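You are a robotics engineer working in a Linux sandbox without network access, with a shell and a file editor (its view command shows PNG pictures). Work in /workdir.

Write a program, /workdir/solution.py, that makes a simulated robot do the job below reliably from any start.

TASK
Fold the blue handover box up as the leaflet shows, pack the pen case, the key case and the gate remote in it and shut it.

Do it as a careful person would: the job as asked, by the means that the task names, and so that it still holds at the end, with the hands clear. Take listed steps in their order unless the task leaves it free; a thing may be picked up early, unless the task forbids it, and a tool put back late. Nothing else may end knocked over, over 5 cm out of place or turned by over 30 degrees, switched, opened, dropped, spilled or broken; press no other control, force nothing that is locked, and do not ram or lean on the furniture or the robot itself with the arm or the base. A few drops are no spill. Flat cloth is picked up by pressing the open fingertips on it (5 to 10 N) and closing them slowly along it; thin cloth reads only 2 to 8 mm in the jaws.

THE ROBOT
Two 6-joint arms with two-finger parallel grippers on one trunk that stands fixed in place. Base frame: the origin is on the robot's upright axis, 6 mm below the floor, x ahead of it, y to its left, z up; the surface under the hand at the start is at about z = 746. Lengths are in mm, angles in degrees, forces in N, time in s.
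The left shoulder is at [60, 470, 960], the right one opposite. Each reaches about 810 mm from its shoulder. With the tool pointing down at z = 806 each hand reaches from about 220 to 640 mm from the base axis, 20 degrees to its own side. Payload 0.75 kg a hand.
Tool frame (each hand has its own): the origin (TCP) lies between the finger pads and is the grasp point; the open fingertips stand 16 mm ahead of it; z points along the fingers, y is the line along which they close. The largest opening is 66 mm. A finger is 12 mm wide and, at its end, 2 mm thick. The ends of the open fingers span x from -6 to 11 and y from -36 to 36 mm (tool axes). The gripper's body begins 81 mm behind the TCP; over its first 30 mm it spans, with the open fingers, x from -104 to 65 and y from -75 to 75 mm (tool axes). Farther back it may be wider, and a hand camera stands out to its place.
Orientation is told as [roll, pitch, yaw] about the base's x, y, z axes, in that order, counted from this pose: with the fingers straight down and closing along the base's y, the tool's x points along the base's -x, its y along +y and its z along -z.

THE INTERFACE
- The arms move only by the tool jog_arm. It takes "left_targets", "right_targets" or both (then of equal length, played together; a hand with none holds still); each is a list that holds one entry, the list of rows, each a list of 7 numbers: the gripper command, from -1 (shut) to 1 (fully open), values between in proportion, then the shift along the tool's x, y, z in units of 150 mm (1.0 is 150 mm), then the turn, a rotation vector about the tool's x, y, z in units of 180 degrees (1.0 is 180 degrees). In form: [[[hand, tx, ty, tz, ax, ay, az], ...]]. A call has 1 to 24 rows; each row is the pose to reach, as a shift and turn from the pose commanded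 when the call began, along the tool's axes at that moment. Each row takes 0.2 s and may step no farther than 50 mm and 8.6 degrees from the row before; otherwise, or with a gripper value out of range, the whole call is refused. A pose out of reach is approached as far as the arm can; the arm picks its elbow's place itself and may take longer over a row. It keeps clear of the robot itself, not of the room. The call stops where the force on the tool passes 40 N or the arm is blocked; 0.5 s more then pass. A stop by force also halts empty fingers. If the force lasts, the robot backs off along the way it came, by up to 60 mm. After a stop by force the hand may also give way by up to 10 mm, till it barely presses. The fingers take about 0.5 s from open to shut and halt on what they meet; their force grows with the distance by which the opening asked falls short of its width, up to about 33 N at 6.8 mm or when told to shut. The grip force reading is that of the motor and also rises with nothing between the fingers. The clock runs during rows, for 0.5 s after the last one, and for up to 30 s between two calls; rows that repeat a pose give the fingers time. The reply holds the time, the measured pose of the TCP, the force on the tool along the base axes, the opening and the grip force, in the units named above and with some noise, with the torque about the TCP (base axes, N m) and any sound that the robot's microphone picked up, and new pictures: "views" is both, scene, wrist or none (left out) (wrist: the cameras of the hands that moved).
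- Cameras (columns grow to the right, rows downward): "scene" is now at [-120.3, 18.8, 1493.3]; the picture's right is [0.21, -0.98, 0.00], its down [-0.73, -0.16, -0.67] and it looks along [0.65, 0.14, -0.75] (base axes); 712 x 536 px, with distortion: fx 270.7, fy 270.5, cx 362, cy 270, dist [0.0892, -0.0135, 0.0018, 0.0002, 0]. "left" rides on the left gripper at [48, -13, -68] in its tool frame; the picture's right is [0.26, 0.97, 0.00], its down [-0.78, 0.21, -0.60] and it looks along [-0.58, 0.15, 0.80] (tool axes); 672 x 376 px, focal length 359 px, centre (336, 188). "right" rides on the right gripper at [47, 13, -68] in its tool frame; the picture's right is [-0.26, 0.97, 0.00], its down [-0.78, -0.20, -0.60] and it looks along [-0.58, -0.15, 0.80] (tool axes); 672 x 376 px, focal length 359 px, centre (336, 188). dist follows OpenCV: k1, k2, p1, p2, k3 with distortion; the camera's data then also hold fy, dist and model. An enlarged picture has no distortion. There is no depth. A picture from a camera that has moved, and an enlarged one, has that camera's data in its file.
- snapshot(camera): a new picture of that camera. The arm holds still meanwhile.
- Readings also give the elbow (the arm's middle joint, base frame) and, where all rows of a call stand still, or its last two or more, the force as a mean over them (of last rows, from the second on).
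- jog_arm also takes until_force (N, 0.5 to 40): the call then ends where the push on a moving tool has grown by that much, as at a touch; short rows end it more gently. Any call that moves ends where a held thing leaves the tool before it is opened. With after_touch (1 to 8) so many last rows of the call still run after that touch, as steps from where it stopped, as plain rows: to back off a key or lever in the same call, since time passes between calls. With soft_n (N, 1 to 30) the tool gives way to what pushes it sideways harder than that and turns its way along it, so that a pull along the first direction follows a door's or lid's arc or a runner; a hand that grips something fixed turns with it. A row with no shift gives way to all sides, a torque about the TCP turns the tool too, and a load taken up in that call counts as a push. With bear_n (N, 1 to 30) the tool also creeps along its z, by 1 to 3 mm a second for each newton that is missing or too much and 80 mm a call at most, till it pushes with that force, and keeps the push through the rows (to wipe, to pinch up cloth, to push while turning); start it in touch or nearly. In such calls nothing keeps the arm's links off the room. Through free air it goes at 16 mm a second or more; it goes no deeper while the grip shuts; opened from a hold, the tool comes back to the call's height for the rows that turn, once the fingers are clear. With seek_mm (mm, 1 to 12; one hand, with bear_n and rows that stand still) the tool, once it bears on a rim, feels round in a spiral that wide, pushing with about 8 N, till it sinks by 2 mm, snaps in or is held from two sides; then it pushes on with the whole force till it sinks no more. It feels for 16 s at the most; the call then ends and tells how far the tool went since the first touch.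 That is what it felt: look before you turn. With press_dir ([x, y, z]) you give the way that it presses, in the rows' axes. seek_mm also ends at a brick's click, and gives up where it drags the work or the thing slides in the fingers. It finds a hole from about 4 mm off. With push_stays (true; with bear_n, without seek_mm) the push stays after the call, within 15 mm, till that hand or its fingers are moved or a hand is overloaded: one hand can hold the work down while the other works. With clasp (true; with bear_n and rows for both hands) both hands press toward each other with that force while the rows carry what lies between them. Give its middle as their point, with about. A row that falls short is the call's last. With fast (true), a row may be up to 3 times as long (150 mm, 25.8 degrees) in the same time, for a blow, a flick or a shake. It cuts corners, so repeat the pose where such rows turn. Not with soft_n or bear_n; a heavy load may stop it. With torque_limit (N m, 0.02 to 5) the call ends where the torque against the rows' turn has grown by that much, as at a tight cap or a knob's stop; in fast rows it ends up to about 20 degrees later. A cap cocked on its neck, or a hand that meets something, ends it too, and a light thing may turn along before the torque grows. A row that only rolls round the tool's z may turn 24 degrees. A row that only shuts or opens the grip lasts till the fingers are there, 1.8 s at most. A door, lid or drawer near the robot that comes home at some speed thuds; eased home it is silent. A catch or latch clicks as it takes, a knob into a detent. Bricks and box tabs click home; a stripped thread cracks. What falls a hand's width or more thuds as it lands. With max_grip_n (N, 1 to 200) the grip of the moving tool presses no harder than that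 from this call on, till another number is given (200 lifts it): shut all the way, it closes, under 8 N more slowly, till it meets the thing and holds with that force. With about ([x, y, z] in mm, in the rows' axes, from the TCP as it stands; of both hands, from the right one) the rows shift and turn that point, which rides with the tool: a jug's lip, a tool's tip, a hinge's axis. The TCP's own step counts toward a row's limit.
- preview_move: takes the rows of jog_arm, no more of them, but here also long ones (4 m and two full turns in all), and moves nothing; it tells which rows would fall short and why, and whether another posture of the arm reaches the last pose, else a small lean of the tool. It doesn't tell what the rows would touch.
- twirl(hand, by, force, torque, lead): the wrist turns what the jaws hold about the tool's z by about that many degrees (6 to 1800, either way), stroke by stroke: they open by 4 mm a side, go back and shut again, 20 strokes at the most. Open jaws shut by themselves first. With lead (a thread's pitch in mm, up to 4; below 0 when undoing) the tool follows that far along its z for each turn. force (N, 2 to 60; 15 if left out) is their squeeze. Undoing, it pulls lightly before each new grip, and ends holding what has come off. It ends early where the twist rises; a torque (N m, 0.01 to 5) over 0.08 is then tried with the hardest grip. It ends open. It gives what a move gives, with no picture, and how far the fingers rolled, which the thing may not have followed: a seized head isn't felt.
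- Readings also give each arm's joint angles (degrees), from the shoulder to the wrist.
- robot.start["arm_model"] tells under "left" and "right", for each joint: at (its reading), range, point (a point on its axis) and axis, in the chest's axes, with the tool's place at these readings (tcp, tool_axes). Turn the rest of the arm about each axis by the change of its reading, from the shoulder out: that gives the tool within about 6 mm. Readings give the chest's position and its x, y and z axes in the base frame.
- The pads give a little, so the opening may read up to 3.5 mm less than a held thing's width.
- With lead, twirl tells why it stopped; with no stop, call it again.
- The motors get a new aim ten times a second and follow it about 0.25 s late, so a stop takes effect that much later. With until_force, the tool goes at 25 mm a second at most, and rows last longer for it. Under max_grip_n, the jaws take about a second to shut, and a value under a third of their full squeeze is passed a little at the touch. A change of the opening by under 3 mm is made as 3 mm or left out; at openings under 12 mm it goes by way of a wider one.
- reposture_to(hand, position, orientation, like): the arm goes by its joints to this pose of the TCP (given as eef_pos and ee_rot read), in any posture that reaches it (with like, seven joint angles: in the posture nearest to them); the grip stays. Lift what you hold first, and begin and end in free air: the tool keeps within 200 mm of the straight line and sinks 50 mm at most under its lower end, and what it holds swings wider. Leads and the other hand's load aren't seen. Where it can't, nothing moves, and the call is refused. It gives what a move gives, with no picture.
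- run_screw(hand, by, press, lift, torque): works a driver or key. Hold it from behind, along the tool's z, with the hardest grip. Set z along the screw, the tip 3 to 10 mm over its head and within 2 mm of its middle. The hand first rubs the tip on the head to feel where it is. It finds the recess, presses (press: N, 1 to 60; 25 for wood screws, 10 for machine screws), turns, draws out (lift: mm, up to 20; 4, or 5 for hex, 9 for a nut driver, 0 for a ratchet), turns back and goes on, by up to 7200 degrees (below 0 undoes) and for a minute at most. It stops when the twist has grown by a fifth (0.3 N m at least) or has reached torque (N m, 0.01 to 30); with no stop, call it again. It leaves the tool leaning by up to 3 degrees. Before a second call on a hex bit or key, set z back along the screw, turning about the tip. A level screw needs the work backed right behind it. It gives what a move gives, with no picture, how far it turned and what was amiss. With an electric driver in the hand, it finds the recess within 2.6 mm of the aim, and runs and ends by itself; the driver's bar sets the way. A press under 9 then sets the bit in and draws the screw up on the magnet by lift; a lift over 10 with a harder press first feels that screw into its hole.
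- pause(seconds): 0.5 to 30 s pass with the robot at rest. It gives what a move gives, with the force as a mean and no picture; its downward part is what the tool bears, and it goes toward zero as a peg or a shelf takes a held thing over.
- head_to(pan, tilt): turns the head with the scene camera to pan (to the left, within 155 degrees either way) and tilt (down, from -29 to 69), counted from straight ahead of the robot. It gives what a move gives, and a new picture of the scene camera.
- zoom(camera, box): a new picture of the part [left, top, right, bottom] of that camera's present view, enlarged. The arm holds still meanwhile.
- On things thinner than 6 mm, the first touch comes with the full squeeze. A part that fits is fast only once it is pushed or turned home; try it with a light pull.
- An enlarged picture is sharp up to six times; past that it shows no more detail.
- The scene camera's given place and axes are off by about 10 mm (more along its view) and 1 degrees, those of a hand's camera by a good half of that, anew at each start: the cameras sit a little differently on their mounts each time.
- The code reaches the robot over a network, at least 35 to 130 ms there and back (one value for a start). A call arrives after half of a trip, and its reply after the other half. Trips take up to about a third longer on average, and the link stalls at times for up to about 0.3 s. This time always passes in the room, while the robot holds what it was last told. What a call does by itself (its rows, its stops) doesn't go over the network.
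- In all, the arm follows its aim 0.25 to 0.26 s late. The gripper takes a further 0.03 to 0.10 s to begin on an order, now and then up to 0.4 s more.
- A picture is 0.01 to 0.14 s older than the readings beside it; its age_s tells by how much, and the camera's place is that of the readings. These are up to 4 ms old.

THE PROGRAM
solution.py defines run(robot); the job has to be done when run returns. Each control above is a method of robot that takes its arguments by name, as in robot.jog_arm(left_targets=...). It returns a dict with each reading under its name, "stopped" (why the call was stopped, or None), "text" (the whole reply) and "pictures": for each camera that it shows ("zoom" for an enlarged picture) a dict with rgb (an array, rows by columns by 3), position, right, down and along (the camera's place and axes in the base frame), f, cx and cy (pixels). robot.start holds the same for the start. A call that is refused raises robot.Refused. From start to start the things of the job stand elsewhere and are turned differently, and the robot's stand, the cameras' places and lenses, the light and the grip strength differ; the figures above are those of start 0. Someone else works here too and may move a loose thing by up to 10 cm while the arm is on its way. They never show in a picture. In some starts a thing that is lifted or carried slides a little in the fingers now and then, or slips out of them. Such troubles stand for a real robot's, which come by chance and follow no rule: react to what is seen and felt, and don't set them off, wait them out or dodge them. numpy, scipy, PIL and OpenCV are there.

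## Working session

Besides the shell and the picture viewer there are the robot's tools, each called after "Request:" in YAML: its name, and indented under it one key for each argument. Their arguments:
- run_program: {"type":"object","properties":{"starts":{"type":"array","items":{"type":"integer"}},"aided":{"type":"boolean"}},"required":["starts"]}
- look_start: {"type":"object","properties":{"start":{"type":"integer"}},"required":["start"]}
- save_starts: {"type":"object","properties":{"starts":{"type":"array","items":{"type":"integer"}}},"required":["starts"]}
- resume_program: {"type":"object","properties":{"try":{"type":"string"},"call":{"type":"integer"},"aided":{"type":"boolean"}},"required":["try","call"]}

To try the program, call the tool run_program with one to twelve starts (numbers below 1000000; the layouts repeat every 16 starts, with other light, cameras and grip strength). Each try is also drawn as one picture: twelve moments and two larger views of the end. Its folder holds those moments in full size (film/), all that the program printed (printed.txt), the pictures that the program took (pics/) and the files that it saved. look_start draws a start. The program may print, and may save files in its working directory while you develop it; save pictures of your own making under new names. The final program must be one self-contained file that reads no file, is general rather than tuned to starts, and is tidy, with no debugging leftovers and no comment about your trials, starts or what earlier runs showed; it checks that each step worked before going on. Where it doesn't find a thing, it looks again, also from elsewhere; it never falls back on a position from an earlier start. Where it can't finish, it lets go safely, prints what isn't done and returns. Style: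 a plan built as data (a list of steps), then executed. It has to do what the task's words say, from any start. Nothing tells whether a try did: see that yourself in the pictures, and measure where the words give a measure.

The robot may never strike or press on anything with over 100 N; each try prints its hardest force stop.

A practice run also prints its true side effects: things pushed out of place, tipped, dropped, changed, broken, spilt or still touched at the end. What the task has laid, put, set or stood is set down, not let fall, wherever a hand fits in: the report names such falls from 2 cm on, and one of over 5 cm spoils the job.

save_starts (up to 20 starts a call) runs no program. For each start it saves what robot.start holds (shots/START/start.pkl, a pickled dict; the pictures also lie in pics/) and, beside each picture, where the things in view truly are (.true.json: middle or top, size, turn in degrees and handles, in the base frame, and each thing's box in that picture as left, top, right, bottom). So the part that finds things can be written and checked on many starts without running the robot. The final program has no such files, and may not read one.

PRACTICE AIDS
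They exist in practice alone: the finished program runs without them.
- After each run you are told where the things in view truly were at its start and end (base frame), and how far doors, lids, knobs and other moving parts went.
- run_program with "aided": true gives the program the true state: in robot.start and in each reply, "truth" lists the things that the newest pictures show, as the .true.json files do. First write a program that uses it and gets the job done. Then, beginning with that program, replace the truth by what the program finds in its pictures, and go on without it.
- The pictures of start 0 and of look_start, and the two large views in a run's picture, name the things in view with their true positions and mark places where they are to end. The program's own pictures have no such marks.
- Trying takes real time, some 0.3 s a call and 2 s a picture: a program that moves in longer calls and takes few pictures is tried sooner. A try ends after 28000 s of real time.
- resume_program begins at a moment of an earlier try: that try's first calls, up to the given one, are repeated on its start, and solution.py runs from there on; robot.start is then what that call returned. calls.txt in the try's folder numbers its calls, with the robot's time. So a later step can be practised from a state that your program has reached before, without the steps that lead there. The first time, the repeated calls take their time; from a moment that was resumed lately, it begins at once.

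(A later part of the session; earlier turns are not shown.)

View /workdir/pics/m.png

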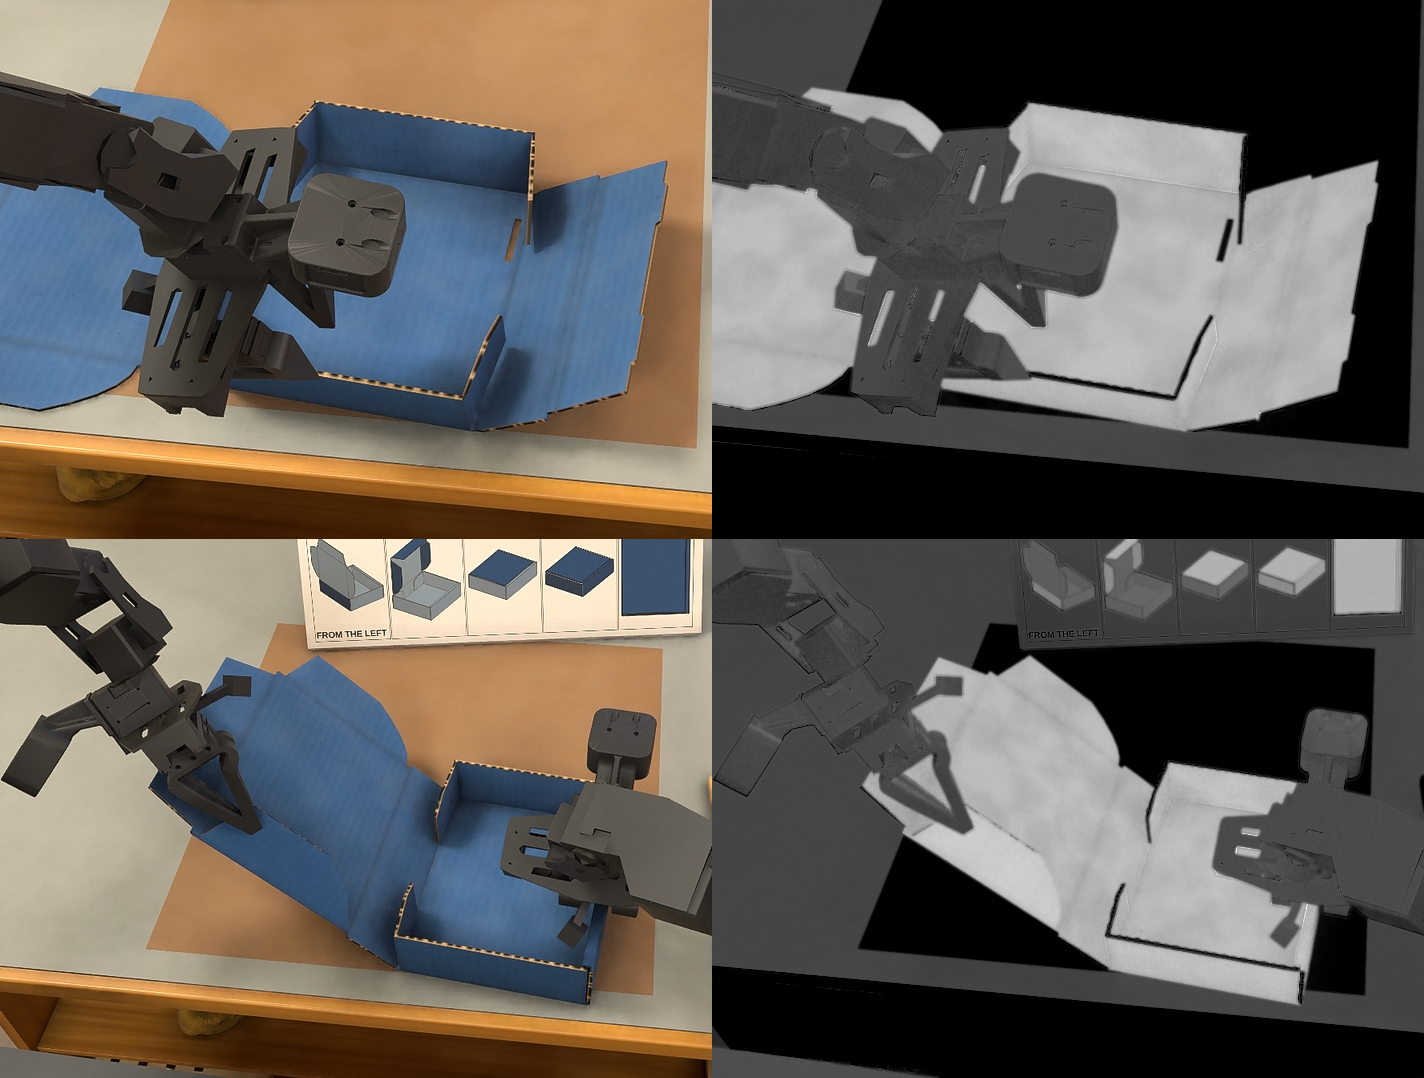

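```bash
cd /workdir && wc -l src/*.py dev/*.py && cat src/a_geom.py
```

```text
  101 src/a_geom.py
  299 src/b_arm.py
  132 src/c_box.py
  143 src/d_vision.py
  122 src/e_cell.py
  139 src/f_fold.py
  106 dev/dbg.py
   27 dev/exp.py
   30 dev/exp_anchor.py
   31 dev/exp_back.py
   31 dev/exp_close.py
   27 dev/exp_couple.py
   30 dev/exp_front.py
   29 dev/exp_lift.py
   20 dev/exp_roll.py
   20 dev/exp_tuck.py
   27 dev/exp_wings.py
   55 dev/fingerfit.py
   66 dev/flatfit.py
   36 dev/kinfit.py
   50 dev/lib0.py
   19 dev/maps.py
   13 dev/mont.py
   11 dev/off.py
   16 dev/rect.py
   15 dev/servo.py
   20 dev/sub.py
 1615 total
import itertools
import re

import cv2
import numpy as np
from scipy.optimize import least_squares
from scipy.spatial import ConvexHull
from scipy.spatial.transform import Rotation

# ---------------------------------------------------------------- poses

X, Y, Z = np.eye(3)
TOOL_DOWN = np.diag([-1.0, 1.0, -1.0])


def vec(*values):
    return np.array(values, float)


def norm(v):
    return float(np.linalg.norm(v))


def unit(v):
    v = np.asarray(v, float)
    return v / (np.linalg.norm(v, axis=-1, keepdims=True) + 1e-12)


def sin(degrees):
    return np.sin(np.radians(degrees))


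def cos(degrees):
    return np.cos(np.radians(degrees))


def wrap(degrees, period=360.0):
    return (degrees + period / 2) % period - period / 2


def heading(v):
    return float(np.degrees(np.arctan2(v[1], v[0])))


def spin(rotvec):
    """Rotation matrix of a rotation vector in degrees."""
    return cv2.Rodrigues(np.radians(np.asarray(rotvec, float)))[0]


def rotvec_of(R):
    return Rotation.from_matrix(R[:3, :3]).as_rotvec(degrees=True)


def pose(R=np.eye(3), p=(0, 0, 0)):
    T = np.eye(4)
    T[:3, :3], T[:3, 3] = R, p
    return T


def shift(p):
    return pose(p=p)


def inverse(T):
    return pose(T[:3, :3].T, -T[:3, :3].T @ T[:3, 3])


def apply(T, points):
    return np.asarray(points, float) @ T[:3, :3].T + T[:3, 3]


def about(point, axis, degrees):
    """Turn about the line through point along axis."""
    R = spin(np.asarray(axis, float) * degrees)
    return pose(R, point - R @ point)


def small_pose(v):
    """Pose from a shift in mm and a rotation vector in degrees."""
    return pose(spin(v[3:]), v[:3])


def pose_vector(T):
    return np.concatenate([T[:3, 3], rotvec_of(T)])


def blend(A, B, share):
    return A @ small_pose(pose_vector(inverse(A) @ B) * share)


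def tool_axes(along, closing):
    """Tool orientation with the fingers along one direction and the jaws closing along another."""
    z = unit(along)
    y = unit(closing - z * np.dot(closing, z))
    return np.stack([np.cross(y, z), y, z], axis=1)


def squared(axes):
    """The rotation matrix nearest to rounded axes."""
    u, _, v = np.linalg.svd(axes)
    return u @ v
```

```bash
cd /workdir && cat src/b_arm.py
```

```text
# ---------------------------------------------------------------- arms

class Trouble(Exception):
    """A step did not work."""


OPEN = 66.0
TIP = vec(4.7, 0.0, 16.0)
JOINT_LOW = vec(-170, -100, 24, -170, 12, -170)
JOINT_HIGH = vec(170, 67, 170, 170, 122, 170)
# A joint rests short of its command by these weights of [weight, way, way * |load|], in degrees.
LAG_GUESS = np.array([[0, 0.15, 0], [-0.155, 0.25, 0.08], [-0.13, 0.15, 0.13],
                      [-0.3, 0.15, 0], [-0.3, 0.25, 0], [0, 0.2, 0]])
LAG_DOUBT = np.array([[0.01, 0.03, 0.01], [0.04, 0.1, 0.03], [0.05, 0.1, 0.04],
                      [0.2, 0.04, 0.05], [0.2, 0.04, 0.05], [0.01, 0.04, 0.01]])
# Degrees by which each joint gives under one newton metre.
GIVE = vec(0.95, 0.216, 0.22, 3.0, 0.7, 3.0)
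# The robot stops at a force reading of 40 N, which includes the joints' friction.
FORCE_CEILING = 32.0


def fingertip(finger, opening):
    """End of one finger's pad (finger is +1 or -1, or 0 for the middle) in the tool frame."""
    return TIP + Y * finger * opening / 2


def tool_at(point, R, finger=0, opening=0.0):
    """Tool pose with orientation R that puts a fingertip at point."""
    return pose(R, point - R @ fingertip(finger, opening))


def sections(*slices):
    """Corners of a solid that is given as slices of (z, x range, y range)."""
    return np.array([(x, y, z) for z, xs, ys in slices for x in xs for y in ys], float)


# A finger, with y counted from its pad; then the rail, the body and the cameras of a hand.
FINGER = sections((16, (-0.25, 9.73), (0.03, 1.72)), (-16, (-11.58, 16.12), (3.07, 15.6)),
                  (-46, (-23, 23), (6, 23)), (-72, (-23, 23), (8.5, 26)))
BODY = [sections((-72, (-22, 22), (-75, 75)), (-100, (-22, 22), (-75, 75))),
        sections((-90, (-40, 40), (-40, 40)), (-230, (-40, 40), (-40, 40))),
        sections((-100, (-106, -30), (-23, 23)), (-145, (-106, -30), (-23, 23))),
        sections((-64, (40, 69), (-26, 0)), (-92, (40, 69), (-26, 0)))]
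FINGER_PLANES, BODY_PLANES = ConvexHull(FINGER).equations, [ConvexHull(part).equations for part in BODY]


class Goal:
    """A tool pose and opening, and the force that one of the fingertips is to exert there."""

    def __init__(self, T, opening, force=(0, 0, 0), finger=0):
        self.T, self.opening = T, opening
        self.wrench = np.concatenate([force, np.cross(T[:3, :3] @ fingertip(finger, opening), force)])


class Arm:
    """One arm: its kinematics, the errors of its readings, and the lag of its soft joints."""

    def __init__(self, robot, side):
        self.robot, self.side, self.partner = robot, side, None
        model = robot.start["arm_model"][side]
        points = np.array(model["point"]) + robot.start["chest position"]
        self.shoulder = points[1]
        upper = points[3] - points[1]
        self.upper = norm(upper)
        self.crook = heading(vec(upper[2], upper @ unit(np.cross(model["axis"][1], Z)))) - model["at"][1]
        self.fore = norm(points[5] - points[3])
        self.hand = norm(np.subtract(model["tcp"], model["point"][5]))
        self.offsets, self.base = np.zeros(6), np.zeros(3)
        self.reply = robot.start
        self.command = pose(squared(np.transpose(model["tool_axes"])), np.add(model["tcp"], robot.start["chest position"]))
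        self.mount = inverse(self.command) @ camera_pose(robot.start["pictures"][side])
        self.signs = np.sign((self.links(self.angles(self.command))[1] * np.delete(model["axis"], 2, axis=0)).sum(1))
        self.aim = self.joints()
        self.way, self.lead, self.trim, self.wrench = np.zeros((4, 6))
        self.grip, self.astray = OPEN, True
        self.lag = LAG_GUESS.copy()
        self.lag_cov = np.array([np.diag(d ** 2) for d in LAG_DOUBT])

    def links(self, q):
        """Points and axes of the joints, and the tool pose, as the motors reckon them."""
        turn = spin(Z * q[0])
        elbow = self.shoulder + turn @ spin(Y * (q[1] + self.crook)) @ Z * self.upper
        fore = turn @ spin(Y * (q[1] + q[2])) @ spin(Z * q[3])
        wrist = elbow + fore[:, 2] * self.fore
        R = fore @ spin(Y * q[4]) @ spin(Z * q[5])
        points = np.array([self.shoulder, self.shoulder, elbow, wrist, wrist, wrist])
        axes = np.array([Z, turn[:, 1], turn[:, 1], fore[:, 2], fore[:, 1], R[:, 2]])
        return points, axes, pose(R, wrist + R[:, 2] * self.hand)

    def angles(self, T):
        """Inverse of links."""
        reach = T[:3, 3] - T[:3, 2] * self.hand - self.shoulder
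        bend = (reach @ reach - self.upper ** 2 - self.fore ** 2) / (2 * self.upper * self.fore)
        bend = np.degrees(np.arccos(np.clip(bend, -1, 1)))
        lean = (heading(vec(reach[2], norm(reach[:2])))
                - heading(vec(self.upper + self.fore * cos(bend), self.fore * sin(bend))))
        W = (spin(Z * heading(reach)) @ spin(Y * (lean + bend))).T @ T[:3, :3]
        return vec(heading(reach), lean - self.crook, bend + self.crook, heading(W[:, 2]),
                   heading(vec(W[2, 2], norm(W[:2, 2]))), heading(vec(-W[2, 0], W[2, 1])))

    def load(self, q):
        """Rough torque of the arm's own weight on each joint, in N m."""
        points, axes, T = self.links(q)
        weights = [(1, 7.8, 0.3 * points[1] + 0.7 * points[2]), (2, 7.2, 0.38 * points[2] + 0.62 * points[3]),
                   (5, 7.2, apply(T, (-8, 0, -108)))]
        torque = np.zeros(6)
        for last, newtons, centre in weights:
            torque[:last + 1] += (np.cross(centre - points, -Z * newtons) * axes).sum(1)[:last + 1] / 1000
        return torque

    def joints(self):
        """The joint readings, made finer by the reading of the tool's place."""
        q = self.signs * np.delete(self.reply[self.side + "_joint angles"], 2)
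        points, axes, T = self.links(q)
        J = np.radians(np.cross(axes, T[:3, 3] - points))
        return q + J @ np.linalg.solve(J.T @ J + 6 * np.eye(3), self.reply[self.side + "_eef_pos"] - T[:3, 3])

    def reposture(self, T):
        """Go to a pose by the joints; afterwards the commanded pose is known exactly."""
        turn = Rotation.from_matrix(T[:3, :3] @ TOOL_DOWN).as_euler("xyz", degrees=True)
        self.hear(self.robot.reposture_to(hand=self.side, position=T[:3, 3].tolist(), orientation=turn.tolist()))
        self.command, self.aim = T, self.joints()
        self.way, self.trim, self.wrench = np.zeros((3, 6))
        self.lead, self.astray = self.angles(T) - self.aim, False

    def true_pose(self, q):
        return shift(self.base) @ self.links(q + self.offsets)[2]

    def solve(self, T):
        return self.angles(shift(-self.base) @ T) - self.offsets

    def margin(self, T):
        """Degrees by which the joints stay inside their range at this pose."""
        q = self.solve(T)
        return min((q - JOINT_LOW).min(), (JOINT_HIGH - q).min())

    def clearance(self, points, T, opening):
        """How far the hand stays from these points at this pose."""
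        local = apply(inverse(T), points) * (1, np.sign(self.shoulder[1]), 1)
        beside = np.column_stack([local[:, 0], np.abs(local[:, 1]) - opening / 2, local[:, 2]])
        return min((p @ planes[:, :3].T + planes[:, 3]).max(1).min(initial=99.0)
                   for p, planes in [(beside, FINGER_PLANES)] + [(local, planes) for planes in BODY_PLANES])

    @property
    def tool(self):
        return self.true_pose(self.joints())

    @property
    def target(self):
        return self.true_pose(self.aim)

    @property
    def opening(self):
        return self.reply[self.side + "_opening"]

    @property
    def force(self):
        return np.array(self.reply[self.side + "_contact_force"])

    def tip(self, finger=0):
        return apply(self.tool, fingertip(finger, self.opening))

    def lag_terms(self, q, effort=0.0):
        weight = self.load(q)
        return np.stack([weight, self.way, self.way * np.abs(weight - effort)], axis=1)

    def learn_lag(self):
        """Refine the lag model from where a move through free air came to rest."""
        q = self.joints()
        terms, lags = self.lag_terms(q), self.angles(self.command) - q
        for j in np.flatnonzero(np.abs(self.way) > 0.99):
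            gain = self.lag_cov[j] @ terms[j] / (terms[j] @ self.lag_cov[j] @ terms[j] + 0.12 ** 2)
            self.lag[j] += gain * np.clip(lags[j] - self.lag[j] @ terms[j], -0.6, 0.6)
            self.lag_cov[j] -= np.outer(gain, terms[j] @ self.lag_cov[j])

    def steps_along(self, goals, pace, turn):
        """Joint angles, opening and wrench, row by row, along straight lines through goals."""
        steps, T, grip, wrench = [], self.target, self.grip, self.wrench
        for goal in goals:
            if self.margin(goal.T) < -4:
                raise Trouble(f"the {self.side} arm cannot reach its next pose")
            move = pose_vector(inverse(T) @ goal.T)
            count = max(1, int(np.ceil(max(norm(move[:3]) / pace, norm(move[3:]) / turn))))
            for share in np.arange(1, count + 1) / count:
                steps.append((self.solve(blend(T, goal.T, share)), grip + (goal.opening - grip) * share,
                              wrench + (goal.wrench - wrench) * share))
            T, grip, wrench = goal.T, goal.opening, goal.wrench
        return steps

    def advance(self, step):
        """Move the commanded pose on by a row, ahead of the joints by their lag and give. Returns the lead still owed."""
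        q, self.grip, self.wrench = step
        self.way, self.aim = np.clip(self.way + (q - self.aim) / 0.08, -1, 1), q
        points, axes, T = self.links(q)
        levers = np.hstack([np.cross(axes, T[:3, 3] - points), axes]) / 1000
        effort = levers @ self.wrench
        lags = self.lag * self.lag_terms(q, effort)
        friction = lags[:, 1:].sum(1)
        felt = np.linalg.lstsq(levers, friction / GIVE, rcond=0.01)[0][:3]
        share = max([0.0] + [s for s in np.linspace(0, 1, 11) if norm(self.wrench[:3] + s * felt) < FORCE_CEILING])
        lead = lags[:, 0] + share * friction + GIVE * effort + self.trim
        self.lead = self.lead + (lead - self.lead) / max(1.0, np.abs(lead - self.lead).max() / 0.8)
        self.command = self.links(q + self.lead)[2]
        return np.abs(lead - self.lead).max()

    def recover(self):
        """After a stop, reckon the commanded pose from the force on the tool."""
        self.aim, self.astray = self.joints(), True
        self.way, self.trim, self.wrench = np.zeros((3, 6))
        points, axes, T = self.links(self.aim)
        effort = -np.cross(axes, T[:3, 3] - points) @ self.force / 1000 - axes @ self.reply[self.side + "_torque"]
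        self.lead = (self.lag[:, 0] * self.load(self.aim) + GIVE * effort) * (1, 1, 1, 0, 0, 0)
        self.command = self.links(self.aim + self.lead)[2]

    def resume(self):
        """Take up again the push that a stop of the other arm has cancelled."""
        step = self.aim, self.grip, self.wrench
        self.recover()
        if step[2].any():
            self.play([step] * 2)

    def hear(self, reply):
        self.reply = self.partner.reply = reply

    def hold(self, seconds):
        self.hear(self.robot.pause(seconds=seconds))

    def play(self, steps, **options):
        """Run steps. Returns False if the robot stopped short; card that merely leaves the jaws does not count."""
        steps = list(steps)
        while steps:
            rows, sent, origin = [], [], inverse(self.command)
            length = 24 if len(steps) > 32 or len(steps) < 23 else len(steps) - 9
            while steps and len(rows) < length:
                sent.append(steps[0])
                if self.advance(steps[0]) < 0.01 or len(steps) > 1:
                    steps.pop(0)
                move = pose_vector(origin @ self.command)
                rows.append([float(np.clip(2 * self.grip / OPEN - 1, -1, 1)), *(move[:3] / 150).tolist(), *(move[3:] / 180).tolist()])
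            self.hear(self.robot.jog_arm(**{self.side + "_targets": [rows]}, **options))
            servo_log(self, options)  #DEV
            if self.reply["stopped"] or re.search("commanded pose|out of reach", self.reply["text"]):
                self.recover()
                self.partner.resume()
                slip = re.search(r"row (\d+).*left the tool", self.reply["text"])
                if not slip:
                    return False
                steps = sent[min(int(slip[1]), len(sent)) - 1:] + steps
        return True

    def follow(self, goals, pace=8.0, turn=4.0, **options):
        return self.play(self.steps_along(goals, pace, turn), **options)

    def move(self, T, opening=None, pace=8.0, turn=4.0, **options):
        return self.follow([Goal(T, self.grip if opening is None else opening)], pace, turn, **options)

    def jaws(self, opening, rows=2, **options):
        return self.play([(self.aim, opening, self.wrench)] * rows, **options)

    def swing(self, goal, opening, height):
        """Go to goal through free air, with the fingertips at this height or more on the way."""
        def raised(T):
            T = shift(Z * max(0.0, height + 25 - T[2, 3])) @ T
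            reach = T[:3, 3] - T[:3, 2] * self.hand - self.shoulder
            return shift(-unit(reach * (1, 1, 0)) * 1.1 * max(0.0, norm(reach) - self.upper - self.fore + 6)) @ T

        start, end = raised(self.target), raised(goal)
        self.trim, self.wrench = np.zeros((2, 6))
        if self.astray:
            self.move(start, pace=15)
            self.reposture(shift(Z * 15) @ self.command)
        steps = self.steps_along([Goal(start, self.grip)], 25, 6)
        q0, q1 = self.solve(start), self.solve(end)
        fine = [self.true_pose(q0 + (q1 - q0) * share) for share in np.linspace(0, 1, 21)]
        moves = [pose_vector(inverse(a) @ b) for a, b in zip(fine, fine[1:])]
        count = 1 + int(20 * max(max(norm(m[:3]) / 36, norm(m[3:]) / 6.5) for m in moves))
        for share in np.arange(1, count + 1) / count:
            T = raised(self.true_pose(q0 + (q1 - q0) * share))
            steps.append((self.solve(T), self.grip + (opening - self.grip) * share, self.wrench))
        count = 2 + int((end[2, 3] - goal[2, 3]) / 16)
        steps += [(self.solve(blend(end, goal, sin(90 * share))), opening, self.wrench) for share in np.arange(1, count + 1) / count]
        if self.margin(goal) < -4 or not self.play(steps + steps[-1:]):
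            raise Trouble(f"the {self.side} arm did not get to its next pose")
        self.learn_lag()

    def settle(self, within=1.5, tries=4):
        """Lean on the command till the tool is within so many millimetres of its target."""
        for _ in range(tries):
            miss = pose_vector(inverse(self.target) @ self.tool)
            print('   settle', self.side, miss) if VERBOSE else 0  #DEV
            if norm(miss[:3]) < within and norm(miss[3:]) < within / 2:
                return
            short = self.aim - self.joints()
            against = short * self.way < -0.08
            self.way = np.where(against, np.sign(short) * 0.5, self.way)
            self.trim = self.trim + np.where(against, 0, np.clip(short, -2, 2))
            self.jaws(self.grip, rows=1)
```

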